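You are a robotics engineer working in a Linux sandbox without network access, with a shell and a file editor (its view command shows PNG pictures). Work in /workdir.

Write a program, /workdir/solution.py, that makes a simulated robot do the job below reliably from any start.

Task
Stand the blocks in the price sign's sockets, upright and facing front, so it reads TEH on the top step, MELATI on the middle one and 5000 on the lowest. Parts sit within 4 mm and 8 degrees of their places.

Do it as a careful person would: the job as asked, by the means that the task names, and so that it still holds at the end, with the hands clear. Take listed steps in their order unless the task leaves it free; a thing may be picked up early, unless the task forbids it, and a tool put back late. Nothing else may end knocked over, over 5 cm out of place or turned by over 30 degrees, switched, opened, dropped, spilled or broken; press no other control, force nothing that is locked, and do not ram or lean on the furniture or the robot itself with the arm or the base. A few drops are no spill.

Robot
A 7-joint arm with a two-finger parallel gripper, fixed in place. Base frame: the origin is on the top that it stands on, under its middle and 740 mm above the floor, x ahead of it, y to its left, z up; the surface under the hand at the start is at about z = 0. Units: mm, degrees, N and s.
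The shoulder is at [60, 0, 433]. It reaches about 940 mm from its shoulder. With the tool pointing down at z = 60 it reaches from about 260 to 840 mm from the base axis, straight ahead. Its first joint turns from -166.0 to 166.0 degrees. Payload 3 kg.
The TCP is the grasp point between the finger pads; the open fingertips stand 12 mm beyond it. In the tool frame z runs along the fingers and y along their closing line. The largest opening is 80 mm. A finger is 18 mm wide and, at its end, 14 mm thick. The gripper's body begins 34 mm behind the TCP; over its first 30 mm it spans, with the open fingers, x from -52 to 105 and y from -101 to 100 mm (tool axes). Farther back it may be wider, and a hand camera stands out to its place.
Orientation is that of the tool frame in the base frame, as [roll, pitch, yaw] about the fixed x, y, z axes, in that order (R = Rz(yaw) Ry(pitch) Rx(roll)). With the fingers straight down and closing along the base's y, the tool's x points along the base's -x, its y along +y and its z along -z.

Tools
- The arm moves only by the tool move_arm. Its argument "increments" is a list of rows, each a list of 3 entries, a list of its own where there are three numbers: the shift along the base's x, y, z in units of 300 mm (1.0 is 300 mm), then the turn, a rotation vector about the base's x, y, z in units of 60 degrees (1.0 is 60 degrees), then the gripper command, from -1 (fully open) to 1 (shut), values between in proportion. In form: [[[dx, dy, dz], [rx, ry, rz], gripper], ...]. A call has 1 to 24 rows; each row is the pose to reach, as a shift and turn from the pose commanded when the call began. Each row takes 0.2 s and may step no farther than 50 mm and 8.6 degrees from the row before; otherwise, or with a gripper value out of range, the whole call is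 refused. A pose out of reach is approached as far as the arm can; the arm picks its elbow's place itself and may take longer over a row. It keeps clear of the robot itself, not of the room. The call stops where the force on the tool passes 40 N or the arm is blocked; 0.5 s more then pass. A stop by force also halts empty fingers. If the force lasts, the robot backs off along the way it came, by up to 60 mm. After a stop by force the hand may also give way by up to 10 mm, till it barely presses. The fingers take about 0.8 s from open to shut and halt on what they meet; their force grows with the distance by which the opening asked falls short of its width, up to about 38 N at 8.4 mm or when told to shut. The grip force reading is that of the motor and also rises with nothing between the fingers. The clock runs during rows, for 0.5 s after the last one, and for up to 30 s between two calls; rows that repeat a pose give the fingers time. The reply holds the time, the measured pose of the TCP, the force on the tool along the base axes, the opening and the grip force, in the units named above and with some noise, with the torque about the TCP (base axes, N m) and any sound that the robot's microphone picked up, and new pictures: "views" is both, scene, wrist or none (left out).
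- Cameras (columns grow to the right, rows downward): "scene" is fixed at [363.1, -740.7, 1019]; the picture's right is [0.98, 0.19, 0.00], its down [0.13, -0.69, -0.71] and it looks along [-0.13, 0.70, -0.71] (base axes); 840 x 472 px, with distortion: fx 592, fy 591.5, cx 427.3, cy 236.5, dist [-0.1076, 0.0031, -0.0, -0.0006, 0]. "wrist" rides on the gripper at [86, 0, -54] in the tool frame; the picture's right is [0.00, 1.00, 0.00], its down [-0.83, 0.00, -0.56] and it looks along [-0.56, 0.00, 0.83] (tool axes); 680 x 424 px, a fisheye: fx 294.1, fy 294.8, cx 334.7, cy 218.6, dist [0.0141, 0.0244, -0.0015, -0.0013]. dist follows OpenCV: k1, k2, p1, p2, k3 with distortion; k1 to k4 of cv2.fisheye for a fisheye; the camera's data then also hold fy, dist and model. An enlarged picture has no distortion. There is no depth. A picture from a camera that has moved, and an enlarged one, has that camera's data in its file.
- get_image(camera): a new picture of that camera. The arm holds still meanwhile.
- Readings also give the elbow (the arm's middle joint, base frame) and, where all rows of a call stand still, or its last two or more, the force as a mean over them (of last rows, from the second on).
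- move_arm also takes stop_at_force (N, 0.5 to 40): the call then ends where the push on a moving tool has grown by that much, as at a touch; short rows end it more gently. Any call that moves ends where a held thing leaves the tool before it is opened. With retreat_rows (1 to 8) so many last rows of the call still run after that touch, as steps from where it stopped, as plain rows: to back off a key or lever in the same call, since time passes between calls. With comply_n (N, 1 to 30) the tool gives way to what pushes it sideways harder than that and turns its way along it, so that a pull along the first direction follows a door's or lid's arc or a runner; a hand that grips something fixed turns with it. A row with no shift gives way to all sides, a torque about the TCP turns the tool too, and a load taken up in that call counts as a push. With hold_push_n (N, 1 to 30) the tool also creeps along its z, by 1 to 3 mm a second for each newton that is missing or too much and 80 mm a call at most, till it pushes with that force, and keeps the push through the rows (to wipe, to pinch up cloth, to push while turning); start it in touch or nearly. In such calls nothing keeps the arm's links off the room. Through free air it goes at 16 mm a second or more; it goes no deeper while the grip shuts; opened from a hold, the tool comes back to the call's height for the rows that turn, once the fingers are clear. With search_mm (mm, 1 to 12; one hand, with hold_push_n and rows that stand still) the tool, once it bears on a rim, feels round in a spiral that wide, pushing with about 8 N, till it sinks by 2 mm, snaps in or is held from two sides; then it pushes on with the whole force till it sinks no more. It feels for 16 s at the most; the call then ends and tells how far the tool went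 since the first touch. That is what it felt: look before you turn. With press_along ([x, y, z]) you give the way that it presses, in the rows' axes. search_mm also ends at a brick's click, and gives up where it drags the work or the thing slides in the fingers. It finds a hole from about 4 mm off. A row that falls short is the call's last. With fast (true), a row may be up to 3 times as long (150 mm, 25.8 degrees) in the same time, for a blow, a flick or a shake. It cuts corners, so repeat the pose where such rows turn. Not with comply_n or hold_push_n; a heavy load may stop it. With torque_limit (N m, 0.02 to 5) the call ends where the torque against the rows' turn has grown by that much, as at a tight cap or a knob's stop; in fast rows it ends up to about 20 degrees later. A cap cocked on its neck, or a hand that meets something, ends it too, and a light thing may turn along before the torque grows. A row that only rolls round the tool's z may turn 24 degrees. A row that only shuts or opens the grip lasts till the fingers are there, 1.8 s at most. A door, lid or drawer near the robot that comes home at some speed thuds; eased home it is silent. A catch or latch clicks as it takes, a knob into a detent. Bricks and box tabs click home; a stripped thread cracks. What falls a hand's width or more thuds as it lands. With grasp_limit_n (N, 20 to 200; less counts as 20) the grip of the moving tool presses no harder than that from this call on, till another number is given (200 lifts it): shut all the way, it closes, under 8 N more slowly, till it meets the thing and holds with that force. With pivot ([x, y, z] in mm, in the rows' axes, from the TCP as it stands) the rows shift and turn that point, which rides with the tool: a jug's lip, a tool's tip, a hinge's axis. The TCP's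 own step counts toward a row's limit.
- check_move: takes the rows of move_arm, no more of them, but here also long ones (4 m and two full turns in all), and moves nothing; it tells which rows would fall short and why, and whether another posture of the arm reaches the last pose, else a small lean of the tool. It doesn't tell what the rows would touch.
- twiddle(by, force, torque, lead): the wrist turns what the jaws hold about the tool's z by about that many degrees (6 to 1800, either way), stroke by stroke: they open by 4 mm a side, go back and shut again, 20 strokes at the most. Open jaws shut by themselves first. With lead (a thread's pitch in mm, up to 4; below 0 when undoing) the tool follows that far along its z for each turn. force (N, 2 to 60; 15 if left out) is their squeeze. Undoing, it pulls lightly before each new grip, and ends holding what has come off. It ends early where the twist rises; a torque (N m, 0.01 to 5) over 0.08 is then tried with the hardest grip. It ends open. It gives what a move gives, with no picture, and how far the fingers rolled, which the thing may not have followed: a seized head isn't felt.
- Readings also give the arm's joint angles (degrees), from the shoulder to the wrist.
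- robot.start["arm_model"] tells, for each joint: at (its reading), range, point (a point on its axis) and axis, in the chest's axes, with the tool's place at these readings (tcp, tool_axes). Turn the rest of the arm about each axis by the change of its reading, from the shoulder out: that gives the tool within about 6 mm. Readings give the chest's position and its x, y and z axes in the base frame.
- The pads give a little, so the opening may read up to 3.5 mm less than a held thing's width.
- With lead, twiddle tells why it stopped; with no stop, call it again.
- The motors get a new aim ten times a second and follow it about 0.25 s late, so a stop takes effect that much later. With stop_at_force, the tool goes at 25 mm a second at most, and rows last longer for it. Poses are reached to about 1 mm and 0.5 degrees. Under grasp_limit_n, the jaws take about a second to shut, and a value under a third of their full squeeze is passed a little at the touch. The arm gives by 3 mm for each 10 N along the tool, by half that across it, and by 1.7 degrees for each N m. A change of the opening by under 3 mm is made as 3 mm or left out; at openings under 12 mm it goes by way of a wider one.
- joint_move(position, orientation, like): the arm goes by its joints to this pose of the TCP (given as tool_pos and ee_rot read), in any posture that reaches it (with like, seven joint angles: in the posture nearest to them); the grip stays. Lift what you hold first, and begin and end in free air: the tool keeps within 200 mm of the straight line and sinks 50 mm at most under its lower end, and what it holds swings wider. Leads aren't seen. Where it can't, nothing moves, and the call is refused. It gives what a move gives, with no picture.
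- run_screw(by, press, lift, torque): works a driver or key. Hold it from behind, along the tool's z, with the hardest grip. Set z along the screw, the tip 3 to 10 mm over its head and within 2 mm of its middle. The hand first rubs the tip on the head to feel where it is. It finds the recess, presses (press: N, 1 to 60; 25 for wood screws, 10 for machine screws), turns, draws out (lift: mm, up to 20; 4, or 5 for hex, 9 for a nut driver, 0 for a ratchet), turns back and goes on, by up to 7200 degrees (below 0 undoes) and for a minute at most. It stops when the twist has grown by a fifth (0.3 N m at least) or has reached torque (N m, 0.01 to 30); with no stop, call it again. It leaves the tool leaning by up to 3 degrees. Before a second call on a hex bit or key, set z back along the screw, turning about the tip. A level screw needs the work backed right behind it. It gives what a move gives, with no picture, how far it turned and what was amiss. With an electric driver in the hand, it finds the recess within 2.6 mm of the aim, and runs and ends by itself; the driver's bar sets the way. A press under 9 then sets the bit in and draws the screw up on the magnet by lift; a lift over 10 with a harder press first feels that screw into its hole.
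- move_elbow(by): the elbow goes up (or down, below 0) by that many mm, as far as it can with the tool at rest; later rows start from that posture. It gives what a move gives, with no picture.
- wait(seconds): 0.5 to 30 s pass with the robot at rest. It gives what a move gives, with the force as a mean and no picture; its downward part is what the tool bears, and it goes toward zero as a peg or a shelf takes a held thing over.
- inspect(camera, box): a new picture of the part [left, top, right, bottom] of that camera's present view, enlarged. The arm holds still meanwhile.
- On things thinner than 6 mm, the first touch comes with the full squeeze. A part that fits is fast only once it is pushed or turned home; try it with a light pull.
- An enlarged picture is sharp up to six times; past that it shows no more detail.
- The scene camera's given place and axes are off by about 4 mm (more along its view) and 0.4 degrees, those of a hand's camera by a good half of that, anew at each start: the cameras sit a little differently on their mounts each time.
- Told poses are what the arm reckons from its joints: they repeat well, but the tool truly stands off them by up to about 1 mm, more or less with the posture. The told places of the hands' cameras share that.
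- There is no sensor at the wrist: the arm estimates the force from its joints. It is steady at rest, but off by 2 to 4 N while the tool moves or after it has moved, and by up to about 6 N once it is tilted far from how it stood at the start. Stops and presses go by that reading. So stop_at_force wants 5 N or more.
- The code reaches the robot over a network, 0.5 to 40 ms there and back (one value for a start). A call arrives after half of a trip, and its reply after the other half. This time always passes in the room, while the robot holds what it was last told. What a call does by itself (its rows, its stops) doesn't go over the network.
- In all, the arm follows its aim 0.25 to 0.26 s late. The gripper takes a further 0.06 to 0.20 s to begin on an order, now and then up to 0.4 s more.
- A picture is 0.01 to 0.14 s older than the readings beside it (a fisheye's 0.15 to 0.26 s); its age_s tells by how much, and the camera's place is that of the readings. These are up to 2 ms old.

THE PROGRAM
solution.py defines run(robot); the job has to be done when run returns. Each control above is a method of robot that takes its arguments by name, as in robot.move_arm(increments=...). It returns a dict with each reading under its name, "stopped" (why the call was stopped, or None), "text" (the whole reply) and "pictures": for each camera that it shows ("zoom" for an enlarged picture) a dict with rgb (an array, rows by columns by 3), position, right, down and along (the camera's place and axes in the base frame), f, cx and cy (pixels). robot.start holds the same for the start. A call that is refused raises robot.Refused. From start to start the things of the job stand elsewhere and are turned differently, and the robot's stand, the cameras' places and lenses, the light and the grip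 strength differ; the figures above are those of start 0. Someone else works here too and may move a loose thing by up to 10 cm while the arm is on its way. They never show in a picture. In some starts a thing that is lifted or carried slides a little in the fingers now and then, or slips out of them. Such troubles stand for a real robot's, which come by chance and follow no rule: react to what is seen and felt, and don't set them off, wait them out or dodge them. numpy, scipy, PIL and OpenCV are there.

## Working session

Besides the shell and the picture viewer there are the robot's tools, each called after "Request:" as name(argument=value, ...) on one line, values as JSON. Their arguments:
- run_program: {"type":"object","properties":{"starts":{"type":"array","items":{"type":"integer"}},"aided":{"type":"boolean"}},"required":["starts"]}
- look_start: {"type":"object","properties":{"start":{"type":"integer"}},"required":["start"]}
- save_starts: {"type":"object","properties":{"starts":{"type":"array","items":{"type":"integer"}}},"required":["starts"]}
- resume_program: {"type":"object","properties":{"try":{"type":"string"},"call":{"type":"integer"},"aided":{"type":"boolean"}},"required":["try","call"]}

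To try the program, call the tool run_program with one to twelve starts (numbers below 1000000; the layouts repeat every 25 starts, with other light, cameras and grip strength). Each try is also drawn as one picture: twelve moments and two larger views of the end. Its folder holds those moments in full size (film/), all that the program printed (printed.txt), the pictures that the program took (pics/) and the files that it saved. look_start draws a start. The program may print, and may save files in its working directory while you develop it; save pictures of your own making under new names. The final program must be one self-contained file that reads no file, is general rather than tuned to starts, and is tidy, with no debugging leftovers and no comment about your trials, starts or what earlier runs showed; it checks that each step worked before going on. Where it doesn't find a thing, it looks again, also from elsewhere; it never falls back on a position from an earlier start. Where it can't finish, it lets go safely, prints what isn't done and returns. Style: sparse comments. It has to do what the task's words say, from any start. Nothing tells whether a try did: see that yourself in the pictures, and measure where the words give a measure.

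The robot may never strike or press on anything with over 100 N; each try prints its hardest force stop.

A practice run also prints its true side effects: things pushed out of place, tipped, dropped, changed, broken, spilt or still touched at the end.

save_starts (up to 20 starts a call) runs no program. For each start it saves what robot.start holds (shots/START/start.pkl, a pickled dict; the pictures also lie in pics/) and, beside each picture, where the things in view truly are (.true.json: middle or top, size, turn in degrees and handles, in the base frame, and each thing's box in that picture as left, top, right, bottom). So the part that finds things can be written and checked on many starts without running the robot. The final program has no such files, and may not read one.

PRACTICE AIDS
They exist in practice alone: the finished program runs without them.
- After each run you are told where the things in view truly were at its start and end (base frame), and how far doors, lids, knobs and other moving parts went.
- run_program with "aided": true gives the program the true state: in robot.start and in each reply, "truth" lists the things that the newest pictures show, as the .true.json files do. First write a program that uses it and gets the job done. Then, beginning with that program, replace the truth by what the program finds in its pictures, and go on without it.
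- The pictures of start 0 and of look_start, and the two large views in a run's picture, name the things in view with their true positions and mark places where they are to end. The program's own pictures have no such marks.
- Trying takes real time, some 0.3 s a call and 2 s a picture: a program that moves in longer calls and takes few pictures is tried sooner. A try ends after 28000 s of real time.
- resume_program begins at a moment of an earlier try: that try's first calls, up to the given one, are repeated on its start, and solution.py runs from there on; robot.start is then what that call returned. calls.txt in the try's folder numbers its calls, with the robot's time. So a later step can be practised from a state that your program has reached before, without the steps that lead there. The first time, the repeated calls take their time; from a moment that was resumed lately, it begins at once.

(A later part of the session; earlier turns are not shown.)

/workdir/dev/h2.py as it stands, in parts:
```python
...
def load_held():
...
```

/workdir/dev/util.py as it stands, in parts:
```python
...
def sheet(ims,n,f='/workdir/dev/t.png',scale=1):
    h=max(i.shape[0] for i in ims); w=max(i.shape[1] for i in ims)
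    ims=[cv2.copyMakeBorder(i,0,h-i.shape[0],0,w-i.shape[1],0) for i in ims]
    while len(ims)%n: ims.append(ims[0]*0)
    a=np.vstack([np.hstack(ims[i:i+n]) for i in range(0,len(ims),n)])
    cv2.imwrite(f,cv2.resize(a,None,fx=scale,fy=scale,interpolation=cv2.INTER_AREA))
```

```bash
cd /workdir && cat parts/g_job.py
```

```text
# ---------------------------------------------------------------- the job

# Poses for pictures of the whole table: bearings, tilt, radius and height. Later ones serve when a thing isn't found.
OVERVIEWS = [((60, 0, -60), 15, 370, 430), ((80, 30, -25, -80), 30, 380, 400), ((70, 15, -35, -85), 5, 350, 450)]
MOUNT_DOUBT = np.array([2.5, 2.5, 2.5, 0.25, 0.25, 0.25])
OVER_SOCKET = SOCKET_DEPTH + 12.0
SEATING_FORCE = 18.0


class Job:
    def __init__(self, robot):
        self.robot, self.arm = robot, Arm(robot)
        self.scene, self.views = None, []
        self.failures = []  # tool poses at which something went wrong
        self.tight, self.given_up = [], set()
        self.surveys_in_vain = 0
        self.rest = None  # where the held block is to be set down, if not in a socket

    # ------------------------------------------------------------ looking

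    def survey(self):
        """Finds everything anew."""
        arm = self.arm
        arm.rise()
        if not arm.held:
            arm.grip(OPEN)
        room = self.scene.room if self.scene else [PLATE, POLE, TABLE]
        bearings, tilt, radius, height = OVERVIEWS[self.surveys_in_vain % len(OVERVIEWS)]
        self.views = []
        for bearing in bearings[::1 if arm.pose[1, 3] > 0 else -1]:
            T = frame(pointing_down(bearing, tilt), SHOULDER * [1, 1, 0] + rot(2, bearing) @ [radius, 0, height])
            q = arm.space(room).posture([T], arm.joints)[1]
            if q is not None:
                arm.travel(q, room)
                self.views.append(arm.look())
        overviews = list(self.views)
        self.scene = scene = Scene(overviews)
        self.measure_stand()
        scene.add_trays(self.views)
        self.examine(apply(scene.stand, CORNERS * [130, 80, 65] + 65 * UP))
        self.find_blocks(overviews)
        self.read_blocks()
        scene.add_clutter([view for view in self.views if view.lens is not None])
        self.find_tight_sockets()

    def look_at(self, target, facings):
        q = viewpoint(self.arm, self.scene, target, facings, [view.eye for view in self.views])
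        if q is not None:
            self.arm.travel(q, self.scene.room)
            self.views.append(self.arm.look())
        return q is not None

    def measure_stand(self):
        """Looks at the stand from the side and the front; that also shows how the camera really sits on the hand."""
        scene = self.scene
        x, y, _, centre = scene.stand[:3].T
        for facings in ([x + 2 * UP, -x + 2 * UP], [-y + 1.1 * UP]):
            self.look_at(centre + 65 * UP, facings)
        for view in self.views:
            view.pose = view.told
        scene.stand = fit(self.views, STAND_SHAPE, settle(self.views, STAND_SHAPE, scene.stand, "stand"), "stand", [],
                          [20, 20, 0, 0, 0, 10], (8, 6, 4, 3, 2, 2, 2), MOUNT_DOUBT)
        self.arm.reseat = inv(self.views[0].told) @ self.views[0].pose
        if min(evidence([view], STAND_SHAPE, scene.stand, "stand", [], 2)[:2].min() for view in self.views[-2:]) < SURE_OF_STAND:
            raise Trouble("the pictures of the stand don't agree")

    def examine(self, region):
        """Enlarges this region of the last picture, and finds and reads the blocks in it."""
        scene, view = self.scene, self.arm.zoom(self.views[-1], region)
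        earlier = self.views[:-1]
        for block in [block for block in scene.blocks if not block.glyph]:
            if view.read(view.valid, apply(block.pose, CORNERS * BLOCK)).all():
                scene.refit(block, [view] + sharpest(earlier, block.pose[None, :3, 3]))
        scene.add_blocks(view, earlier)
        for block in scene.blocks:
            block.read(view, scene.solids(block))
        self.views.append(view)

    def find_blocks(self, overviews):
        """Has a close look at each patch in a block's colour that is still unexplained."""
        scene, visited = self.scene, []
        while len(scene.blocks) + bool(self.arm.held) < len(SOCKETS) and len(visited) < 8:
            spots = [view.at_height(pixel, 35) for view in overviews for pixel, _ in scene.strays(view)]
            spots = [spot for spot in spots if sum(np.linalg.norm(spot - seen) < 45 for seen in visited) == 0]
            if not spots:
                return
            trays = [T for T in scene.trays if all(np.linalg.norm(T[:3, 3] + 35 * UP - seen) > 1 for seen in visited)
                     and any(point_gap(spot - 35 * UP, T, np.r_[TRAY, 1]) < 5 for spot in spots)]
            if trays:
                T = min(trays, key=lambda T: distance(T, self.arm.pose))
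                side = -T[:3, 1] * np.sign(T[:3, 1] @ (T[:3, 3] - SHOULDER))
                facing, half = side + 1.3 * UP, [135, 85, 35]
            else:
                T, half = frame(p=spots[0] - 35 * UP), [80, 80, 50]
                facing = -scene.stand[:3, 1] + 2 * UP
            visited.append(T[:3, 3] + 35 * UP)
            if self.look_at(visited[-1], [facing]):
                self.examine(apply(T, CORNERS * half + 35 * UP))

    def read_blocks(self):
        for block in list(self.scene.blocks):
            for _ in range(3):
                fronts = [-block.pose[:3, 1]] + ([] if block.backed else [block.pose[:3, 1]])
                facings = [front + 0.9 * UP for front in fronts if front[2] > -0.35]
                if block.glyph or not facings or not self.look_at(block.pose[:3, 3], facings):
                    break
                self.examine(block.pose[:3, 3] + CORNERS * [110, 110, 35])

    # ------------------------------------------------------------ handling

    def pick(self, block, plan):
        arm, scene = self.arm, self.scene
        _, grasp, play, q = plan
        arm.grip(2 * BLOCK[closing_axis(inv(grasp))] + play)
        self.failures.append(block.pose @ grasp)
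        arm.travel(q, scene.room)
        if not scene.refit(block, [arm.look()]):
            raise Trouble("a block is no longer where it was")
        tool = block.pose @ grasp
        if not arm.descend(tool):
            raise Trouble("the hand met something on its way to a block")
        opening, in_hand = arm.opening, squared(inv(arm.pose) @ block.pose)
        arm.grip(0)
        if not arm.grips(in_hand):
            arm.grip(opening)
            raise Trouble("the fingers missed a block")
        self.failures.pop()
        arm.held, arm.in_hand = block, in_hand
        scene.blocks.remove(block)
        arm.rise(way_up(tool))

    def aim_over(self, socket):
        """Checks block and stand in one picture; tells whether the grasp is still as planned."""
        arm, planned = self.arm, self.arm.in_hand
        view = arm.look(between_fingers=True)
        arm.track_held(view)
        if socket is not None and not self.scene.track_stand(view, arm.boxes()):
            raise Trouble("the stand is no longer where it was")
        return (np.abs(difference(arm.in_hand, planned)) < 3).all()

    def insert(self, socket):
        """Lowers the held block into the socket and lets go, unless it has slid in the fingers."""
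        arm, scene = self.arm, self.scene

        def tool(height):
            return shifted(seat(scene.stand, socket) @ inv(arm.in_hand), height * UP)

        if not arm.descend(tool(OVER_SOCKET)):
            raise Trouble("the block met something on its way to the socket")
        if not self.aim_over(socket):
            return
        gaps = Space(scene.obstacles(), arm.state["grip_width"]).hand_gap(np.array([tool(0), tool(SHORT)]))
        short = gaps[0] < min(gaps[1] - 1, 3)
        if not arm.descend(tool(SOCKET_DEPTH + 4)):
            raise Trouble("the block met something over the socket")
        arm.descend(tool(SHORT if short else -1.5), SEATING_FORCE, step=4)
        limit = tool(SHORT + 2 if short else 3)[2, 3]
        if arm.pose[2, 3] > limit and not short:
            arm.rows(np.zeros(6), [0, 0], hold_push_n=8, search_mm=4, press_along=[0, 0, -1])
        if arm.pose[2, 3] > limit + 1:
            raise Trouble("the block doesn't go into its socket")
        self.let_go(seat(scene.stand, socket), press=short)

    def let_go(self, target, press=False):
        """Opens, rises, and checks that the block stays at the target."""
        arm, block = self.arm, self.arm.held
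        arm.grip(2 * BLOCK[closing_axis(arm.in_hand)] + RELEASE)
        block.pose = target
        self.scene.blocks.append(block)
        if press:
            self.press_home(target)
        arm.rise()
        if not self.scene.refit(block, [arm.look()]):
            raise Trouble("a block didn't stay where it was put")

    def press_home(self, target):
        """Presses on the block's top with the shut fingertips."""
        arm = self.arm
        tips = apply(frame(arm.aim[:3, :3]), CORNERS * [9, 0, 12])
        tip = tips[tips[:, 2] < tips[:, 2].min() + 1].mean(0)
        touching = frame(arm.aim[:3, :3], target[:3, 3] + BLOCK[2] * UP - tip)
        arm.line(shifted(arm.aim, (touching[2, 3] + SHORT + 8 - arm.aim[2, 3]) * UP))
        arm.grip(0)
        arm.line(shifted(touching, (SHORT + 8) * UP))
        arm.descend(shifted(touching, -1.5 * UP), step=4)

    def put(self):
        """Takes the held block to its socket if it can go there, or else to the table."""
        arm, scene, block = self.arm, self.scene, self.arm.held
        planner = self.planner(block)
        sockets = self.sockets_for(block)
        seats = [seat(scene.stand, k) for k in sockets]
        rests = (T for turns in range(3) for T in planner.rests(arm.pose @ arm.in_hand, turns))
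        target, q = planner.put(arm.in_hand, itertools.chain(seats if self.rest is None else [self.rest], rests))
        if target is None:
            raise Trouble("there is no place for the block as it is held")
        socket = next((k for k, T in zip(sockets, seats) if T is target), None)
        self.failures.append(target @ inv(arm.in_hand))
        arm.travel(q, scene.room)
        if self.aim_over(socket):
            self.set_down(target) if socket is None else self.insert(socket)
        self.failures.pop()
        arm.rise()

    def set_down(self, target):
        arm = self.arm
        tool = target @ inv(arm.in_hand)
        arm.descend(shifted(tool, -UP))
        if arm.pose[2, 3] > tool[2, 3] + 6:
            raise Trouble("the block met something on its way to the table")
        self.let_go(target)
        self.views = [arm.look()]
        self.read_blocks()

    # ------------------------------------------------------------ choosing

    def planner(self, block):
        return Planner(self.scene, block, self.arm.joints, self.failures)

    def find_tight_sockets(self):
        planner = Planner(self.scene, None, self.arm.joints, [])
        planner.obstacles = self.scene.room + stand_boxes(self.scene.stand)
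        self.tight = [k for k in self.unfilled() if planner.is_tight(seat(self.scene.stand, k))]

    def unfilled(self):
        filled = {self.scene.socket_of(block) for block in self.scene.blocks} if self.scene else set()
        return [k for k in range(len(SOCKETS)) if k not in filled]

    def due(self):
        """The empty sockets of the lowest unfinished step; the tight ones alone, if there are such."""
        sockets = [k for k in self.unfilled() if k not in self.given_up]
        sockets = [k for k in sockets if SOCKETS[k][1] == SOCKETS[sockets[0]][1]]
        return [k for k in sockets if k in self.tight] or sockets

    def in_the_way(self, socket, without=None):
        T = seat(self.scene.stand, socket)
        return [block for block in self.scene.blocks if block is not without
                and min(gap_to(shifted(T, height * UP), [(block.pose, BLOCK)]) for height in (0, 50)) < 2.5]

    def sockets_for(self, block):
        return [k for k in self.due() if SOCKETS[k][0] == block.glyph and not self.in_the_way(k, block)]

    def fetch(self):
        """Picks up the block that helps most; tells whether there was one."""
        scene = self.scene
        loose = [block for block in scene.blocks if scene.socket_of(block) is None]
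        for k in self.due():
            plans = [(plan, block) for block in loose if k in self.sockets_for(block)
                     for plan in [self.planner(block).carry(block.pose, seat(scene.stand, k))] if plan]
            if plans:
                plan, block = min(plans, key=lambda option: option[0][0])
                self.rest = None
                self.pick(block, plan)
                return True
        needed = [block for block in loose if self.sockets_for(block)]
        if not needed:
            needed = [block for k in self.due() for block in loose
                      if not block.glyph and block.material == material_of(SOCKETS[k][0])]
        busy = [block.pose for block in needed] + [seat(scene.stand, k) for k in self.due()]
        near = [block for block in loose if block not in needed and scene.ground(block.pose[None, :3, 3])[0] > TRAY_FLOOR
                or block not in needed and any(distance(block.pose, other.pose) < 120 for other in needed)]
        for block in needed + sorted(near, key=lambda block: min(distance(block.pose, T) for T in busy)):
            seats = [seat(scene.stand, k) for k in self.sockets_for(block)]
            plan, self.rest = self.planner(block).by_way_of_table(seats)
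            if plan:
                self.pick(block, plan)
                return True
        return False

    def work(self):
        """Goes on till a fresh survey shows nothing left that can be done."""
        stale, troubles = True, 0
        for _ in range(120):
            try:
                surveyed = stale
                if stale:
                    self.survey()
                    stale = False
                if self.arm.held:
                    self.put()
                elif self.due() and self.fetch():
                    self.surveys_in_vain = 0
                elif not self.due() and surveyed:
                    return
                else:
                    stale = True
                    self.surveys_in_vain += surveyed
                    if self.surveys_in_vain >= len(OVERVIEWS):
                        self.given_up.update(self.due())
                        self.surveys_in_vain = 0
            except (Trouble, self.robot.Refused) as trouble:
                print(f"Looking again: {trouble}.")
                self.surveys_in_vain += stale
                stale, troubles = True, troubles + 1
                if troubles > 20:
                    return

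    def finish(self):
        """Sets down what is still held, lifts the hand clear and tells what isn't done."""
        arm = self.arm
        try:
            arm.rise()
            if arm.held:
                planner = self.planner(arm.held)
                target, q = planner.put(arm.in_hand, [T for turns in range(3) for T in planner.rests(arm.pose, turns)])
                if q is not None:
                    arm.travel(q, self.scene.room)
                arm.descend(shifted(arm.aim, -arm.aim[2, 3] * UP))
                arm.grip(arm.state["grip_width"] + RELEASE)
                arm.rise()
        except (Trouble, self.robot.Refused) as trouble:
            print(f"While clearing up: {trouble}.")
        missing = [f"{SOCKETS[k][0]} of {ROWS[SOCKETS[k][1]]}" for k in self.unfilled()]
        print("Not done: " + ", ".join(missing) + "." if missing else "The sign reads " + " ".join(ROWS[::-1]) + ".")


def run(robot):
    job = Job(robot)
    job.work()
    job.finish()
```

```bash
cd /workdir && ls . dev tries 2>/dev/null | head -120; cat dev/h3.py dev/h2.py dev/replay.py dev/show.py dev/util.py
```

```text
.:
__pycache__
dev
parts
pics
runs
shots
solution.py
start0

dev:
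build.sh
cam.py
col.py
exp3.py
exp4.py
exp5.py
exp6.py
exp7.py
exp8.py
exparm.py
faces.pkl
feas.py
fix.pkl
h1.py
h2.py
h3.py
held_018.pkl
held_aided.pkl
jm.py
kin.py
layouts.pkl
log.py
mktruth.py
o1.txt
o2.txt
p1.py
p2.py
p3.py
p4.py
p5.py
pl.py
r1.py
replay.py
sc0.png
sc18.png
sc9.png
sheet.py
show.py
t.png
trace.py
truth.py
util.py
v1.py
v2.py
v3.py
v4.py
v5.py
v6.py
v7.py
v8.py
v9.py
vt.py
wr0.png
wr12.png
from h2 import *
exec(source('e'))
D=[d for d in load_held() if not (d['run']=='018' and (110<d['n']<740 or d['n']>982))]
rng=np.random.default_rng(1); res={}
def one(d,v,ch):
    T=d['tool']@d['picked']; ax=closing_axis(d['picked'])
    pr=d['tool']@nudged(np.eye(4),-np.array(ch,float))@d['picked']
    others=stand_boxes(d['stand'])+[(B,BLOCK) for B in d.get('blocks',[])]
    F=find_held(v,pr,pr,ax,d['material'],others)
    if F is None: return np.full(4,np.nan)
    e=difference(inv(d['tool'])@F,d['picked']); bot=(inv(d['tool'])@(F-T)@[0,0,-27,1])[0]
    return np.r_[bot,e[1],e[2],e[4]]
CH={'none':[0]*6,'z3':[0,0,3,0,0,0],'z8':[0,0,8,0,0,0],'x3':[3,0,0,0,0,0],'x-6':[-6,0,2,0,0,0],'r3':[0,0,0,0,3,0],'r-8':[0,0,0,0,-8,0],'r20':[0,0,3,0,20,0]}
names=sys.argv[1].split(','); step=int(sys.argv[2]); t0=time.time()
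for d in D[::step]:
    v=hv(d)
    for k in names:
        e=one(d,v,CH[k]); res.setdefault(k,[]).append(e)
        if not (np.abs(e)<[1.8,2,2,3]).all(): print(k,d['run'],d['n'],d['material'],e)
for k,a in res.items():
    a=np.array(a); ok=(np.abs(a)<[1.8,2,2,3]).all(1); print(k,'ok %d/%d'%(ok.sum(),len(a)),a[ok].mean(0),a[ok].std(0))
print(time.time()-t0)
from vt import *
def load_held():
    D=pickle.load(open('held_018.pkl','rb'))
    for d in D: d['pic']['rgb']=cv2.imdecode(d['pic']['png'],1); d['run']='018'
    if not os.path.exists('held_aided.pkl'):
        FIX=pickle.load(open('fix.pkl','rb')); A=[]
        for run in RUNS[1:]:
            L=loadlog(run); tint,fix,S=FIX[run]
            for i,(n,kw,r) in enumerate(L):
                if r.get('tag')=='hover': hov=r; grip=None
                if n=='move_arm' and kw['increments']==[[[0,0,0],[0,0,0],1.0]]: grip=r
                if r.get('tag')=='over' and r['state']['grip_width']>8:
                    mat=material_of(SOCKETS[r['k']][0]); v=mk(hov,tint,fix)
                    B=fit([v],BLOCK_SHAPE,hov['block'],mat,[box([-2000,-2000,0],[2000,2000,13])],[4,4,0,0,0,4]); H=inv(toolpose(grip))@B
                    y=np.array([0,np.sign(H[1,1]),0]); z=unit(H[:3,2]*[1,0,1]); H=frame(np.array([np.cross(y,z),y,z]).T,H[:3,3]*[1,0,1])
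                    A.append(dict(run=run[-2:],n=i,pic=list(r['pictures'].values())[0],reseat=fix,tint=tint,tool=toolpose(r['state']),picked=H,material=mat,width=r['state']['grip_width'],stand=S))
        pickle.dump(A,open('held_aided.pkl','wb'))
    return D+pickle.load(open('held_aided.pkl','rb'))
def hv(d): return View(d['pic'],d['reseat'],d['tint'],[(d['tool']@B,h) for B,h in hand_boxes(d['width'])[4:5]])
if __name__=='__main__':
  last=None
  for d in load_held():
    if d['run']=='018' and (110<d['n']<740 or d['n']>982): continue
    v=hv(d); T=d['tool']@d['picked']
    if abs(d['picked'][1,1])<.9: continue
    p,a,o,w=edge_offsets(v,BLOCK_SHAPE,T,d['material'],[],2.0)
    pt=apply(inv(d['tool']),p); at=a@d['tool'][:3,:3]; c=pt-d['picked'][:3,3]
    side=np.abs(at[:,1])>.8; top=c[:,2]<-25; near=c[:,0]>13
    def m(k): k=k&(w>.3); return '%5.2f(%d)'%(np.median(o[k]) if k.any() else np.nan,k.sum())
    print(d['run'],d['n'],d['material'][0],d['picked'][:3,3].round(1),'P1',m(~side&top&~near),'P2',m(~side&top&near),'P3',m(~side&~top),'| top+',m(side&top&(at[:,1]>0)),'-',m(side&top&(at[:,1]<0)),'up+',m(side&~top&(at[:,1]>0)&(c[:,2]<-8)),'-',m(side&~top&(at[:,1]<0)&(c[:,2]<-8)),'low+',m(side&(at[:,1]>0)&(c[:,2]>5)),'-',m(side&(at[:,1]<0)&(c[:,2]>5)))
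# replays a recorded try through the code that made it (or other code), so that inner states can be looked at
from util import *
import time
class Done(BaseException): pass
class Replay:
    class Refused(Exception): pass
    def __init__(s,run,upto=10**9):
        s.dir=sorted(glob.glob(f'/workdir/runs/{run}*'))[0]
        s.L=pickle.load(open(s.dir+'/log.pkl','rb')); s.i=0; s.upto=upto; s.start=s.dec(s.L[0][2]); s.n=0
    def dec(s,r):
        r=dict(r)
        if 'pictures' in r: r['pictures']={k:dict(p,rgb=cv2.imdecode(p['png'],1)) for k,p in r['pictures'].items()}
        return r
    def __getattr__(s,name):
        def call(**kw):
            s.n+=1
            if s.i+1>=len(s.L) or s.n>s.upto: raise Done()
            n,k,r=s.L[s.i+1]
            if r is None: s.i+=1; raise s.Refused('recorded')
            if name=='joint_move' and (n!=name or np.abs(np.subtract(k['like'],kw['like'])).max()>1): raise s.Refused('mismatch')
            assert n==name,(s.i,n,name)
            s.i+=1; return s.dec(r)
        return call
    def code(s):
        return open(s.dir+'/solution.py').read().split('# ---- development only')[0]
# show.py RUN n1 n2 ... : sheet of the pictures of these calls (LOG numbering counts refusals)
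from util import *
d=sorted(glob.glob(f'/workdir/runs/{sys.argv[1]}*'))[0]
fs=sorted(glob.glob(d+'/pics/*.png')); ims=[]
for n in sys.argv[2:]:
    f=min((f for f in fs if 'scene' not in f),key=lambda f:abs(int(os.path.basename(f).split('_')[0])-int(n))); im=cv2.imread(f); cv2.putText(im,os.path.basename(f),(5,20),0,.6,(0,0,255),2); ims.append(im)
sheet(ims,min(len(ims),2) if len(ims)<5 else 3)
import pickle, glob, sys, os
import numpy as np, cv2
np.set_printoptions(precision=2,suppress=True,linewidth=200)
def source(*names):
    fs=sorted(glob.glob('/workdir/parts/*.py'))
    return '\n'.join(open(f).read() for f in fs if not names or os.path.basename(f)[0] in names)
def loadlog(d):
    if not os.path.isdir(d): d=sorted(glob.glob(f'/workdir/runs/{d}*'))[0]
    L=pickle.load(open(d+'/log.pkl','rb'))
    for _,_,r in L:
        for p in r.get('pictures',{}).values(): p['rgb']=cv2.imdecode(p['png'],1)
    return L
def sheet(ims,n,f='/workdir/dev/t.png',scale=1):
    h=max(i.shape[0] for i in ims); w=max(i.shape[1] for i in ims)
    ims=[cv2.copyMakeBorder(i,0,h-i.shape[0],0,w-i.shape[1],0) for i in ims]
    while len(ims)%n: ims.append(ims[0]*0)
    a=np.vstack([np.hstack(ims[i:i+n]) for i in range(0,len(ims),n)])
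    cv2.imwrite(f,cv2.resize(a,None,fx=scale,fy=scale,interpolation=cv2.INTER_AREA))
```

View /workdir/start0/pics/000_scene.png

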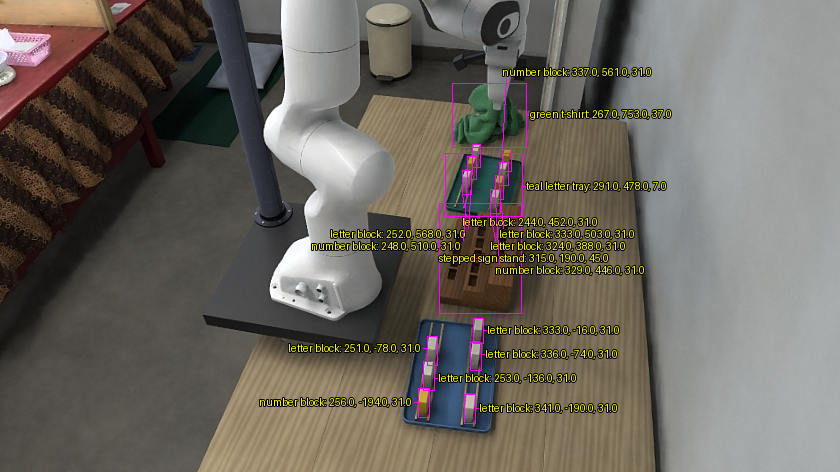

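```bash
cd /workdir && ls runs && ls runs/018*/ && head -150 runs/018*/printed.txt | cut -c1-260
```

```text
002_start1
004_start0
005_start24
006_start0
007_start0
008_start0
009_start0
010_start0
011_start0
012_start0
013_start0
015_start33
016_start27
016_start31
016_start34
016_start42
016_start46
017_start23
018_start2
calls.txt
film
film.png
log.pkl
pics
printed.txt
solution.py
[0] survey t=0
[8]   look_at -> True [484.  58.  65.] eye [396. -29. 327.]
[10]   look_at -> True [484.  58.  65.] eye [360. 182. 296.]
[13]   look_at -> True [675. 255.  35.] eye [554. 379. 266.]
[17]   look_at -> True [ 286. -143.   35.] eye [196. -53. 238.]
[21]   look_at -> True [ 335. -148.   31.] eye [ 487. -302.  221.]
[24]   look_at -> True [ 335. -147.   33.] eye [253.  26. 249.]
[27]   look_at -> True [ 335. -148.   33.] eye [336.  -5. 224.]
[30]   look_at -> True [ 193. -173.   33.] eye [  73. -139.  235.]
[33]   look_at -> True [ 193. -173.   33.] eye [  90. -200.  301.]
[36]   look_at -> True [ 193. -173.   32.] eye [ -28. -148.  300.]
[37]   survey -> stand [486.3  58.5   0. ] y-134.8 up[-0.0, -0.0, 1.0] tight [] reseat [1.35, 1.51, 1.43, -0.1, 0.03, -0.03] trays ['[674.7 255.   -0. ] y-141.8 up[0.0, -0.0, 1.0]', '[ 286.5 -143.5    0. ] y46.5 up[-0.0, -0.0, 1.0]'] clutter [(array([864., 476
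      I 0.98 [ 335.3 -147.9   32.8] y-135.7 up[-0.01, 0.0, 1.0] k=None
      0 0.94 [674.6 207.2  31. ] y-140.9 up[-0.0, 0.0, 1.0] k=None
      H 0.94 [ 375.4 -105.7   32.6] y-133.6 up[-0.0, 0.01, 1.0] k=None
      T 0.94 [628.9 171.4  31. ] y-140.8 up[-0.0, -0.0, 1.0] k=None
      L 0.95 [714.1 345.6  31. ] y-140.4 up[-0.0, 0.0, 1.0] k=None
      M 0.87 [721.4 241.9  31. ] y-141.7 up[-0.0, 0.0, 1.0] k=None
      E 0.92 [622.3 273.8  31. ] y-141.5 up[-0.0, 0.0, 1.0] k=None
      0 0.93 [668.2 309.6  31. ] y-141.3 up[-0.0, 0.0, 1.0] k=None
      5 0.93 [766.9 278.4  31. ] y-140.9 up[-0.0, 0.0, 1.0] k=None
      0 0.94 [ 193.2 -174.1   32.1] y-134.7 up[0.03, 0.0, 1.0] k=None
      E 0.93 [ 255.  -232.7   33. ] y-133.3 up[-0.0, 0.0, 1.0] k=None
      A 0.88 [ 233.8 -132.2   32.6] y-132.7 up[0.0, 0.01, 1.0] k=None
      T 0.94 [273.7 -89.7  32.4] y-132.0 up[0.01, 0.02, 1.0] k=None
[37] pick t=71 5 [767. 278.  31.] cost 38 y [ 0.  0. 21.] tilt 0 play 16 q [ 22.  54.  -1.  69.   1.  57. -18.] rest None
[41]   refit 5 True [-1.4  0.5  0.   0.   0.  -0.8] ev [0.97, 0.94, 0.94]
[46]   held moved [ 0.3  0.9  1.9  0.   0.  -0. ] ev [0.96, 1.0, 0.94]
[46]   stand True [ 0.4 -0.3  0.1] ev [0.92, 0.9, 0.93]
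[48]   held moved [-1.  -1.1  0.8 -0.   0.  -0. ] ev [0.94, 1.0, 0.91]
[48]   stand True [-0.4  0.3 -0.1] ev [0.7, 0.85, 0.46]
[50] let_go block off [ 0.4 -0.2  2.1  0.1 -0.1 -0.1] force [-4.1, -1.0, 12.1] press False
Looking again: the hand was held back on its way up.
[52] survey t=107
[62]   look_at -> True [487.  59.  65.] eye [400. -26. 327.]
[64]   look_at -> True [487.  59.  65.] eye [365. 182. 296.]
[67]   look_at -> True [675. 254.  35.] eye [554. 377. 266.]
[71]   look_at -> True [ 287. -143.   35.] eye [197. -53. 237.]
[76]   look_at -> True [ 335. -148.   31.] eye [ 488. -302.  221.]
[79]   look_at -> True [ 335. -148.   32.] eye [252.  25. 248.]
[82]   look_at -> True [ 335. -148.   32.] eye [308. -29. 294.]
[85]   look_at -> True [ 375. -106.   32.] eye [243. 118. 265.]
[89]   look_at -> True [ 193. -173.   32.] eye [  73. -139.  234.]
[94]   look_at -> True [ 194. -173.   32.] eye [  91. -200.  300.]
[97]   look_at -> True [ 193. -174.   31.] eye [ -28. -148.  298.]
[98]   survey -> stand [486.3  58.2  -0. ] y-134.8 up[0.0, -0.0, 1.0] tight [] reseat [1.39, 1.43, 1.84, -0.1, -0.04, -0.0] trays ['[674.8 254.1  -0. ] y-141.8 up[0.0, 0.0, 1.0]', '[ 286.7 -143.1   -0. ] y46.2 up[-0.0, -0.0, 1.0]'] clutter [(array([868., 477.]
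      5 0.91 [486.2 140.1  42.3] y-134.2 up[0.01, -0.02, 1.0] k=0
      I 0.95 [ 335.3 -148.    32.3] y-134.9 up[-0.01, 0.02, 1.0] k=None
      0 0.94 [675.  206.5  31. ] y-141.1 up[-0.0, 0.0, 1.0] k=None
      H 0.93 [ 375.  -105.6   32.5] y-134.1 up[-0.0, 0.01, 1.0] k=None
      T 0.94 [629.1 170.7  31. ] y-141.0 up[-0.0, -0.0, 1.0] k=None
      L 0.95 [714.5 345.2  31. ] y-140.4 up[-0.0, 0.0, 1.0] k=None
      M 0.85 [721.2 241.8  32.7] y-141.6 up[-0.05, 0.05, 1.0] k=None
      E 0.92 [622.4 273.5  31. ] y-141.6 up[-0.0, 0.0, 1.0] k=None
      0 0.93 [668.3 309.3  31. ] y-140.7 up[-0.0, 0.0, 1.0] k=None
      0 0.94 [ 193.7 -174.3   31. ] y-134.4 up[0.0, -0.0, 1.0] k=None
      E 0.93 [ 255.  -232.2   32.2] y-133.7 up[-0.0, 0.02, 1.0] k=None
      A 0.88 [ 233.6 -131.9   31. ] y-131.9 up[0.0, 0.0, 1.0] k=None
      T 0.96 [273.5 -89.2  31. ] y-133.9 up[0.0, 0.0, 1.0] k=None
[98] pick t=188 0 [675. 206.  31.] cost 32 y [ 0.  0. 21.] tilt 0 play 16 q [ 20.  35.  -1. 105.   1.  41. -21.] rest None
[102]   refit 0 True [-0.1  0.4  0.  -0.   0.  -0.1] ev [0.98, 0.95, 0.95]
[107]   held moved [  0.1   0.2  -0.5 -38.4  38.4  -0. ] ev [0.91, 0.84, 0.89]
[107]   stand True [0.3 0.1 0.1] ev [0.92, 0.89, 0.93]
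[110]   held moved [-0.1  0.3 -0.9  0.  -0.   0. ] ev [0.89, 0.78, 0.89]
   [111] move_arm t=221.0 STOPPED: stopped in row 7: the force on the tool changed by as much as was asked; the commanded pose now lies on the row's line, as far along as the tool got []
Looking again: the block met something on its way to the table.
[111] survey t=221
[120]   look_at -> True [487.  59.  65.] eye [400. -25. 327.]
[122]   look_at -> True [487.  59.  65.] eye [366. 182. 296.]
[125]   look_at -> True [676. 253.  35.] eye [591. 404. 266.]
[128]   look_at -> True [ 285. -141.   35.] eye [240. -94. 317.]
[131]   look_at -> True [486. 141.  41.] eye [638. -14. 231.]
[135]   look_at -> True [486. 141.  41.] eye [333. 296. 231.]
[140]   look_at -> True [ 335. -148.   31.] eye [ 488. -303.  221.]
   REFUSED joint_move it found no way there; nothing moved
   REFUSED joint_move it found no way there; nothing moved
[147]   look_at -> True [ 335. -147.   32.] eye [214. -23. 262.]
   REFUSED joint_move it found no way there; nothing moved
   REFUSED joint_move it found no way there; nothing moved
[154]   look_at -> True [ 193. -173.   32.] eye [  87. -172.  300.]
[157]   look_at -> True [ 193. -173.   32.] eye [ -27. -147.  299.]
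[158]   survey -> stand [485.8  58.4   0. ] y-135.0 up[0.0, -0.0, 1.0] tight [] reseat [1.65, 0.93, 1.34, -0.13, -0.0, 0.0] trays ['[675.7 253.1  -0. ] y-142.4 up[0.0, 0.0, 1.0]', '[ 284.6 -141.2   -0. ] y46.0 up[-0.0, -0.0, 1.0]'] clutter [(array([869., 480.]
      5 0.93 [486.  140.8  42. ] y-135.0 up[0.02, -0.02, 1.0] k=0
      I 0.96 [ 334.6 -146.9   32.1] y-135.8 up[0.02, -0.02, 1.0] k=None
      H 0.94 [ 374.8 -105.1   32.1] y-133.8 up[0.01, 0.01, 1.0] k=None
      T 0.95 [629.1 171.6  32.4] y-141.4 up[0.0, -0.01, 1.0] k=None
      L 0.95 [714.3 345.6  31. ] y-140.7 up[-0.0, 0.0, 1.0] k=None
      M 0.88 [721.9 241.4  31. ] y-139.7 up[-0.0, 0.0, 1.0] k=None
      E 0.93 [622.6 273.2  31. ] y-142.0 up[0.0, 0.0, 1.0] k=None
      0 0.93 [668.9 309.4  31. ] y-138.5 up[-0.0, 0.0, 1.0] k=None
      0 0.94 [ 193.1 -173.8   32.3] y-133.9 up[0.03, 0.03, 1.0] k=None
      T 0.94 [273.6 -88.3  31. ] y-132.7 up[0.0, 0.0, 1.0] k=None
      A 0.89 [ 233.8 -132.    32.7] y-134.0 up[0.02, 0.01, 1.0] k=None
      E 0.92 [ 255.4 -232.7   31.9] y-133.9 up[-0.01, 0.04, 1.0] k=None
[161]   held moved [-0.8 -0.5  1.5 -0.  -0.   0. ] ev [0.9, 0.82, 0.9]
   [162] move_arm t=313.4 STOPPED: stopped in row 7: the force on the tool changed by as much as was asked; the commanded pose now lies on the row's line, as far along as the tool got []
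Looking again: the block met something on its way to the table.
[162] survey t=313
[171]   look_at -> True [486.  59.  65.] eye [399. -26. 326.]
[173]   look_at -> True [486.  59.  65.] eye [365. 182. 296.]
[176]   look_at -> True [674. 254.  35.] eye [553. 377. 265.]
[179]   look_at -> True [ 286. -143.   35.] eye [242. -96. 316.]
[182]   look_at -> True [486. 140.  42.] eye [638. -15. 231.]
[186]   look_at -> True [486. 140.  42.] eye [333. 295. 232.]
[191]   look_at -> True [ 334. -149.   31.] eye [ 487. -304.  221.]
   REFUSED joint_move it found no way there; nothing moved
   REFUSED joint_move it found no way there; nothing moved
[198]   look_at -> True [ 334. -147.   32.] eye [213. -24. 262.]
   REFUSED joint_move it found no way there; nothing moved
   REFUSED joint_move it found no way there; nothing moved
[205]   look_at -> True [720. 243.  31.] eye [719.  26. 220.]
[209]   look_at -> True [720. 244.  31.] eye [664. 454. 220.]
[212]   look_at -> True [720. 244.  31.] eye [721. 453. 310.]
[216]   look_at -> True [ 193. -173.   31.] eye [  74. -168.  293.]
[219]   look_at -> True [ 193. -173.   31.] eye [ -28. -147.  298.]
[220]   survey -> stand [486.1  58.2   0. ] y-134.8 up[0.0, -0.0, 1.0] tight [] reseat [1.23, 1.09, 1.78, -0.11, -0.03, 0.0] trays ['[674.5 254.2  -0. ] y-141.9 up[0.0, 0.0, 1.0]', '[ 286.4 -142.9   -0. ] y46.2 up[-0.0, -0.0, 1.0]'] clutter [(array([868., 479.
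      5 0.94 [485.7 140.2  42.4] y-134.5 up[0.02, -0.01, 1.0] k=0
      I 0.96 [ 335.1 -147.6   31. ] y-135.1 up[0.0, -0.0, 1.0] k=None
      H 0.94 [ 374.5 -105.6   32.1] y-133.5 up[0.02, -0.0, 1.0] k=None
      T 0.95 [629. 171.  31.] y-140.9 up[-0.0, -0.0, 1.0] k=None
      L 0.96 [714.1 345.5  31. ] y-140.5 up[-0.0, 0.0, 1.0] k=None
      E 0.93 [622.4 273.7  31. ] y-141.2 up[-0.0, 0.0, 1.0] k=None
      0 0.95 [668.2 309.5  31. ] y-141.1 up[-0.0, 0.0, 1.0] k=None
      None 0.76 [720.7 243.   31. ] y-168.2 up[0.0, 0.0, 1.0] k=None
      0 0.93 [ 193.2 -173.5   31. ] y-133.1 up[0.0, -0.0, 1.0] k=None
      A 0.88 [ 233.8 -131.8   31. ] y-133.5 up[0.0, 0.0, 1.0] k=None
      T 0.94 [273.3 -88.6  31. ] y-133.4 up[-0.0, 0.0, 1.0] k=None
      E 0.93 [ 255.3 -232.2   32.2] y-133.5 up[-0.0, 0.02, 1.0] k=None
[223]   held moved [-0.3 -0.2 -0.4 -0.  -0.   0. ] ev [0.97, 0.95, 0.99]
   [224] move_arm t=424.9 STOPPED: stopped in row 7: the force on the tool changed by as much as was asked; the commanded pose now lies on the row's line, as far along as the tool got []
Looking again: the block met something on its way to the table.
[224] survey t=425
[233]   look_at -> True [486.  59.  65.] eye [399. -26. 327.]
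[235]   look_at -> True [486.  59.  65.] eye [365. 182. 296.]
[238]   look_at -> True [674. 254.  35.] eye [552. 378. 265.]
[241]   look_at -> True [ 287. -143.   35.] eye [242. -97. 316.]
[244]   look_at -> True [486. 140.  42.] eye [638. -14. 231.]
[248]   look_at -> True [486. 140.  42.] eye [333. 294. 232.]
   REFUSED joint_move it found no way there; nothing moved
[254]   look_at -> True [ 334. -149.   31.] eye [ 487. -304.  220.]
   REFUSED joint_move it found no way there; nothing moved
   REFUSED joint_move it found no way there; nothing moved
[261]   look_at -> True [ 335. -147.   31.] eye [213. -24. 262.]
   REFUSED joint_move it found no way there; nothing moved
[267]   look_at -> True [720. 244.  31.] eye [774.  34. 220.]
[271]   look_at -> True [720. 244.  31.] eye [684. 432. 247.]
[275]   look_at -> True [720. 243.  31.] eye [753. 360. 292.]
[279]   look_at -> True [ 193. -173.   31.] eye [  73. -168.  293.]
[282]   look_at -> True [ 193. -173.   31.] eye [ -29. -147.  298.]
[283]   survey -> stand [485.9  58.4   0. ] y-134.7 up[-0.0, -0.0, 1.0] tight [] reseat [1.01, 1.06, 1.69, -0.1, 0.02, -0.02] trays ['[674.1 254.5  -0. ] y-141.8 up[0.0, 0.0, 1.0]', '[ 286.5 -143.    -0. ] y46.3 up[-0.0, -0.0, 1.0]'] clutter [(array([869., 483
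```

```bash
cd /workdir/dev && python3 show.py 018 46 48 107 110 && grep -n "pick\|let_go\|held moved\|Looking\|stand " ../runs/018*/printed.txt | grep -v "survey ->" | sed -n 40,175p | cut -c1-200
```

```text
423:[728]   stand True [0.1 0.  0.5] ev [0.52, 0.77, 0.36]
424:[730] let_go block off [ 0.3  0.4  5.   0.1  0.  -0.1] force [1.1, 0.6, 2.4] press True
427:[737] pick t=1322 0 [668. 309.  31.] cost 31 y [ 0.  0. 21.] tilt 0 play 16 q [ 28.  40.  -2.  96.   1.  45. -12.] rest None
429:[745]   held moved [ 1.1  0.8  1.4 -0.  -0.   0. ] ev [0.82, 1.0, 0.89]
430:[745]   stand True [ 0.1 -0.2 -0.5] ev [0.96, 0.89, 0.93]
431:[747]   held moved [-2.  -1.6  0.8  0.  -0.  -0. ] ev [0.94, 1.0, 0.92]
432:[747]   stand True [-0.2  0.3 -0.1] ev [0.74, 0.84, 0.47]
433:[749] let_go block off [-0.  -0.2  1.6  0.1  0.1 -0.1] force [-2.9, -1.9, 10.8] press False
434:Looking again: the hand was held back on its way up.
461:[796] pick t=1433 0 [ 194. -174.   31.] cost 120 x [ 0.   6.5 21. ] tilt 30 play 16 q [ -52.   -7.    1.  167.   -4.   50. -183.] rest [380. 360.  27.] y-45.0 up[0.0, 0.0, 1.0]
463:[805]   held moved [ 0.1  0.1  1.2  0.   0.  -0. ] ev [1.0, 0.99, 1.0]
464:[806] let_go block off [-0.2 -0.3  1.1 -0.1  0.1 -0.1] force [-3.3, -4.8, 10.4] press False
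466:[810] pick t=1472 0 [380. 361.  27.] cost 34 y [ 0.  0. 21.] tilt 0 play 16 q [ 49.  14.  -1. 141.   0.  26. -87.] rest None
468:[819]   held moved [-0.7 -0.1 -0.2  0.  -0.   0. ] ev [0.91, 1.0, 0.91]
469:[819]   stand True [ 0.7  0.3 -0.1] ev [0.81, 0.92, 0.92]
470:[821]   held moved [-0.6 -0.7 -0.1  0.  -0.   0. ] ev [0.92, 1.0, 0.88]
471:[821]   stand True [-0.3 -0.3  0.1] ev [0.64, 0.83, 0.49]
472:[823] let_go block off [ 0.1 -0.1  0.8 -0.1  0.1 -0. ] force [-1.5, -1.1, 8.9] press False
474:[826] pick t=1504 M [721. 242.  31.] cost 14 y [ 0.  0. 15.] tilt 0 play 16 q [ 21.  44.  -1.  89.   1.  47. -18.] rest None
476:[835]   held moved [-0.5 -0.1  1.8 -0.   0.  -0. ] ev [0.92, 0.92, 0.97]
477:[835]   stand True [-0.2  0.1  0.1] ev [0.96, 0.93, 0.95]
478:[837]   held moved [-0.6 -0.4  0.5 -0.   0.   0. ] ev [0.88, 0.92, 0.67]
479:[837]   stand True [ 1.1 -0.1  0.1] ev [0.88, 0.84, 0.92]
481:[840] let_go block off [-3.4 -0.4  1.2  0.4 -0.2  0.1] force [-2.2, -1.5, 7.8] press False
482:Looking again: the hand was held back on its way up.
509:[886] pick t=1628 E [622. 274.  31.] cost 12 y [ 0.  0. 15.] tilt 0 play 16 q [ 25.  32.   1. 110.  -1.  38. -12.] rest None
511:[895]   held moved [-0.3  0.4  3.8 -0.   0.  -0. ] ev [0.91, 0.93, 0.96]
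512:[895]   stand True [-0.  -0.2  0. ] ev [0.93, 0.89, 0.93]
513:[897]   held moved [-0.4 -0.5 -0.1 -0.   0.   0. ] ev [0.64, 0.9, 0.87]
514:[897]   stand True [0.2 0.1 0.1] ev [0.93, 0.89, 0.93]
515:[899]   held moved [ 0.1 -0.   0.3 -0.   0.   0. ] ev [0.97, 0.93, 0.95]
516:[899]   stand True [ 0.4 -0.3 -0.5] ev [0.8, 0.8, 0.91]
518:[902] let_go block off [-3.2 -0.1  1.8 -0.1 -0.9  0.3] force [3.6, -6.6, 6.6] press False
519:Looking again: the hand was held back on its way up.
544:[942] pick t=1742 L [714. 346.  31.] cost 20 y [ 0.  0. 15.] tilt 0 play 16 q [ 28.  50.  -1.  77.   1.  53. -12.] rest None
546:[950]   held moved [-1.3 -0.3  1.6 -0.   0.  -0. ] ev [0.65, 0.95, 0.87]
547:[950]   stand True [ 0.2  0.2 -0. ] ev [0.91, 0.88, 0.92]
548:[952]   held moved [-0.  -0.2  0.2  0.   0.  -0. ] ev [0.94, 0.94, 0.93]
549:[952]   stand True [ 0.5 -0.5 -0.2] ev [0.81, 0.85, 0.92]
552:[955] let_go block off [-0.6 -0.   2.1 -0.1 -0.4  0.2] force [-0.2, -0.7, 0.7] press False
554:[958] pick t=1777 A [ 234. -131.   31.] cost 98 y [-6.  0. 15.] tilt 10 play 16 q [-38.   7.  23. 158. 149. -23. -33.] rest None
558:[971]   held moved [ 0.5 -0.   1.8  0.   0.  -0. ] ev [0.97, 0.92, 0.98]
559:[971]   stand True [ 0.1 -0.   0.1] ev [0.92, 0.92, 0.95]
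560:[973]   held moved [  8.1   8.3   1.8  21.9 -21.6   0. ] ev [0.78, 0.79, 0.79]
561:[973]   stand True [ 0.6 -0.6  0.3] ev [0.65, 0.61, 0.81]
562:[977]   held moved [-0.  -6.6  1.5  9.4 -0.  -0. ] ev [0.74, 0.66, 0.67]
563:[981]   held moved [ 0.1 -1.6 -3.4 -0.   0.   0. ] ev [0.9, 0.94, 0.94]
564:[983]   held moved [-0.  -0.3  0.2 -0.  -0.   0. ] ev [0.9, 0.93, 0.95]
566:Looking again: the block met something on its way to the table.
593:[1025]   held moved [-0.  -0.  -0.3  0.  -0.   0. ] ev [0.93, 0.91, 0.92]
595:Looking again: the block met something on its way to the table.
618:[1057]   held moved [-0.4 -0.5  0.1  0.   0.   0. ] ev [0.98, 0.97, 0.99]
620:Looking again: the block met something on its way to the table.
643:[1089]   held moved [-0.9 -1.   0.3  0.   0.  -0. ] ev [0.97, 0.97, 0.99]
645:Looking again: the block met something on its way to the table.
671:[1128]   held moved [ 0.2  0.1  0.4  0.   0.  -0. ] ev [0.97, 0.96, 0.98]
673:Looking again: the block met something on its way to the table.
698:[1165]   held moved [-0.6 -0.5  0.3 -0.  -0.  -0. ] ev [0.97, 0.96, 0.99]
700:Looking again: the block met something on its way to the table.
```

View /workdir/dev/t.png

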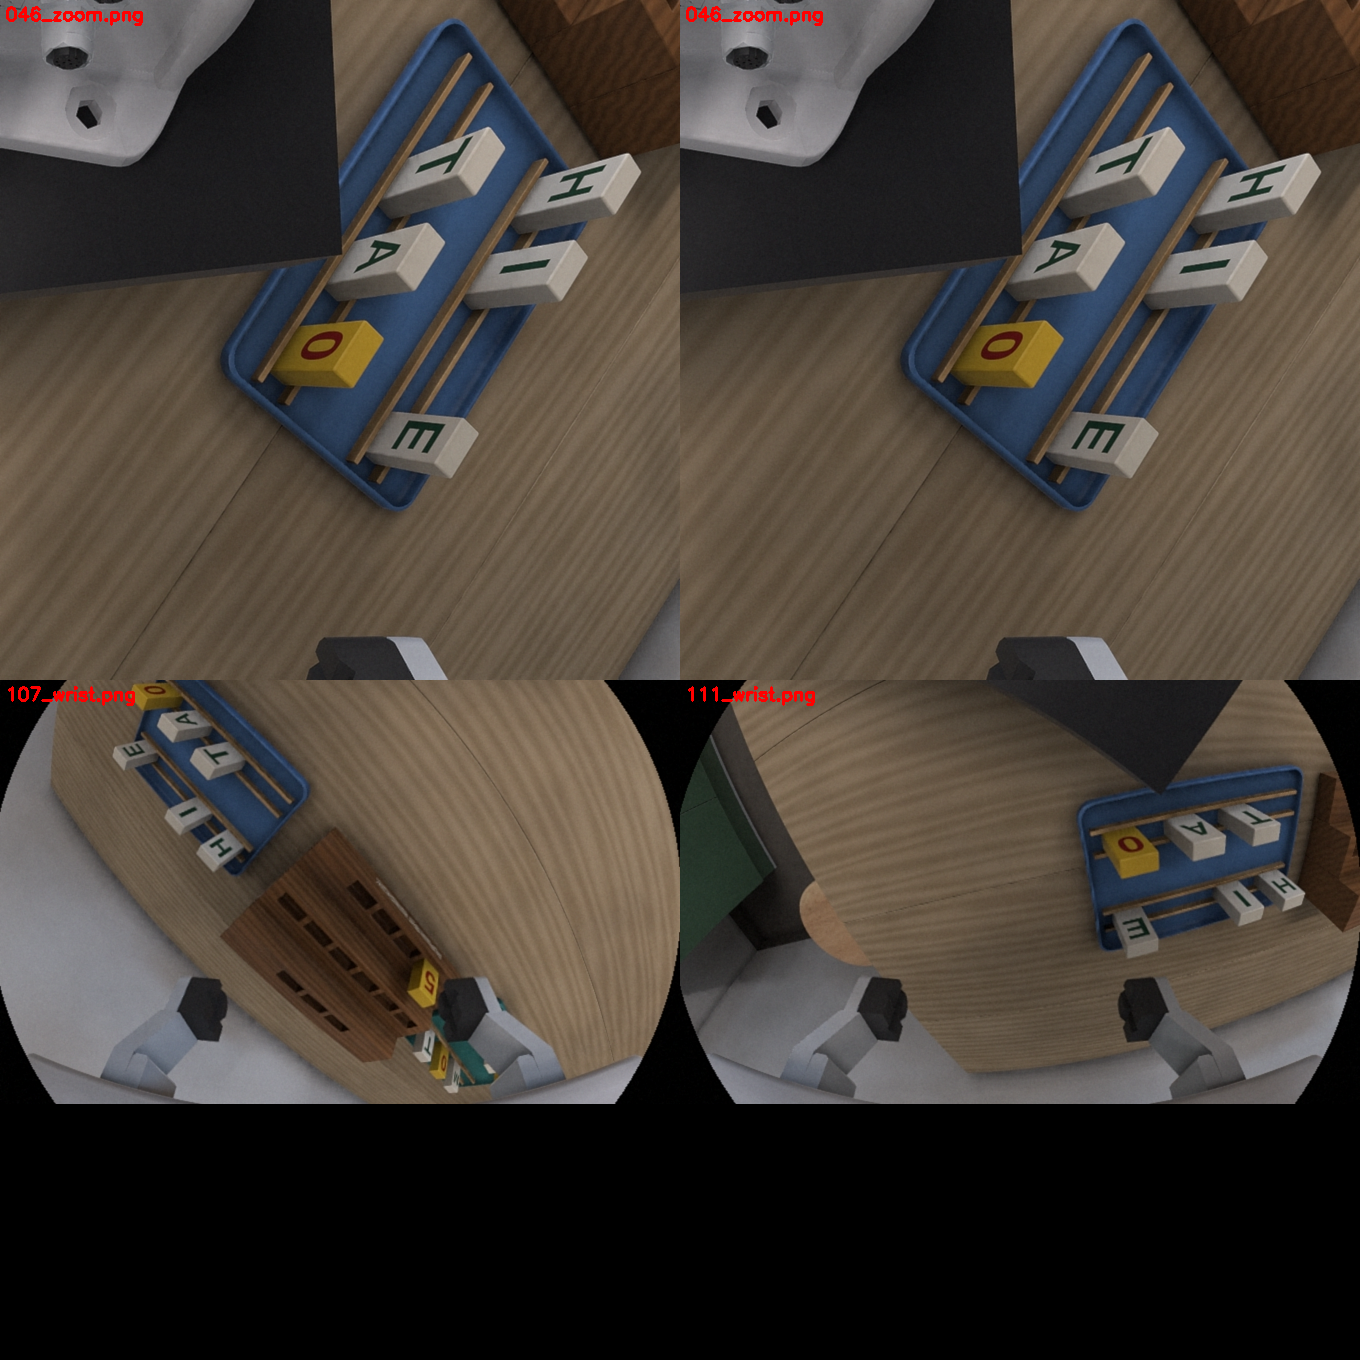

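```bash
cd /workdir/dev && cat > t1.py <<'EOF'
from h2 import *
D={d['n']:d for d in load_held() if d['run']=='018'}
ims=[]
for n in (46,48,745,747,835,837):
    im=D[n]['pic']['rgb'][...,::-1].copy(); cv2.putText(im,str(n),(5,20),0,.6,(0,0,255),2); ims.append(im)
sheet(ims,2)
EOF
python3 t1.py; cat vt.py
```

```text
import sys,time; sys.path.insert(0,'/workdir/dev')
from util import *
from truth import TRUTH
exec(source('a','b','c','d'))
RUNS=['007','015_start33','016_start27','016_start46','016_start34','016_start42','016_start31']
LAY={'007':0,'015_start33':8,'016_start27':2,'016_start46':21,'016_start34':9,'016_start42':17,'016_start31':6}
def toolpose(s): return frame(Rotation.from_euler('xyz',s['ee_rot'],degrees=True).as_matrix(),s['tool_pos'])
def mk(r,tint,fix=np.eye(4)):
    p=list(r['pictures'].values())[0]; T=toolpose(r['state'])
    v=View(p,fix,tint,[(T@B,h) for B,h in hand_boxes(r['state']['grip_width'])[:5]]); v.tool=T; v.r=r
    return v
def tagged(L,t): return [r for n,kw,r in L if r.get('tag')==t]
def P(t,z=0): return frame(rot(2,t['yaw']),[*t['centre'][:2],z])
COL={'table':(90,140,170),'white':(255,255,255),'yellow':(0,255,255),'stand':(20,60,140),'teal':(130,130,0),'blue':(255,60,0),'cloth':(0,200,0)}
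def classes(v):
    o=np.zeros(v.rgb.shape,np.uint8)
    for k,c in COL.items(): o[v.mask(k)>0]=c
    o[v.valid==0]=(v.rgb[...,::-1][v.valid==0]*[1,.5,1]).astype(np.uint8)
    return o
def draw(v,items,k=2,crop=None,reach=2):
    im=cv2.resize(v.rgb[...,::-1].astype(np.uint8),None,fx=k,fy=k,interpolation=cv2.INTER_CUBIC); allp=[]
    for shape,T,mat,others in items:
        p,a,o,w=edge_offsets(v,shape,T,mat,others,reach)
        for u,u2,ww in zip(v.project(p),v.project(p+a*o[:,None]),w):
            cv2.circle(im,tuple(np.rint((u+.5)*k-.5).astype(int).tolist()),1,(0,0,255),-1); allp.append(u)
            if ww>.15*w.max(): cv2.circle(im,tuple(np.rint((u2+.5)*k-.5).astype(int).tolist()),1,(0,255,0),-1)
    if crop and allp:
        c=(np.mean(allp,0)*k).astype(int); x,y=np.clip(c-crop//2,0,np.array(im.shape[1::-1])-crop).clip(0); im=im[y:y+crop,x:x+crop]
    return im
```

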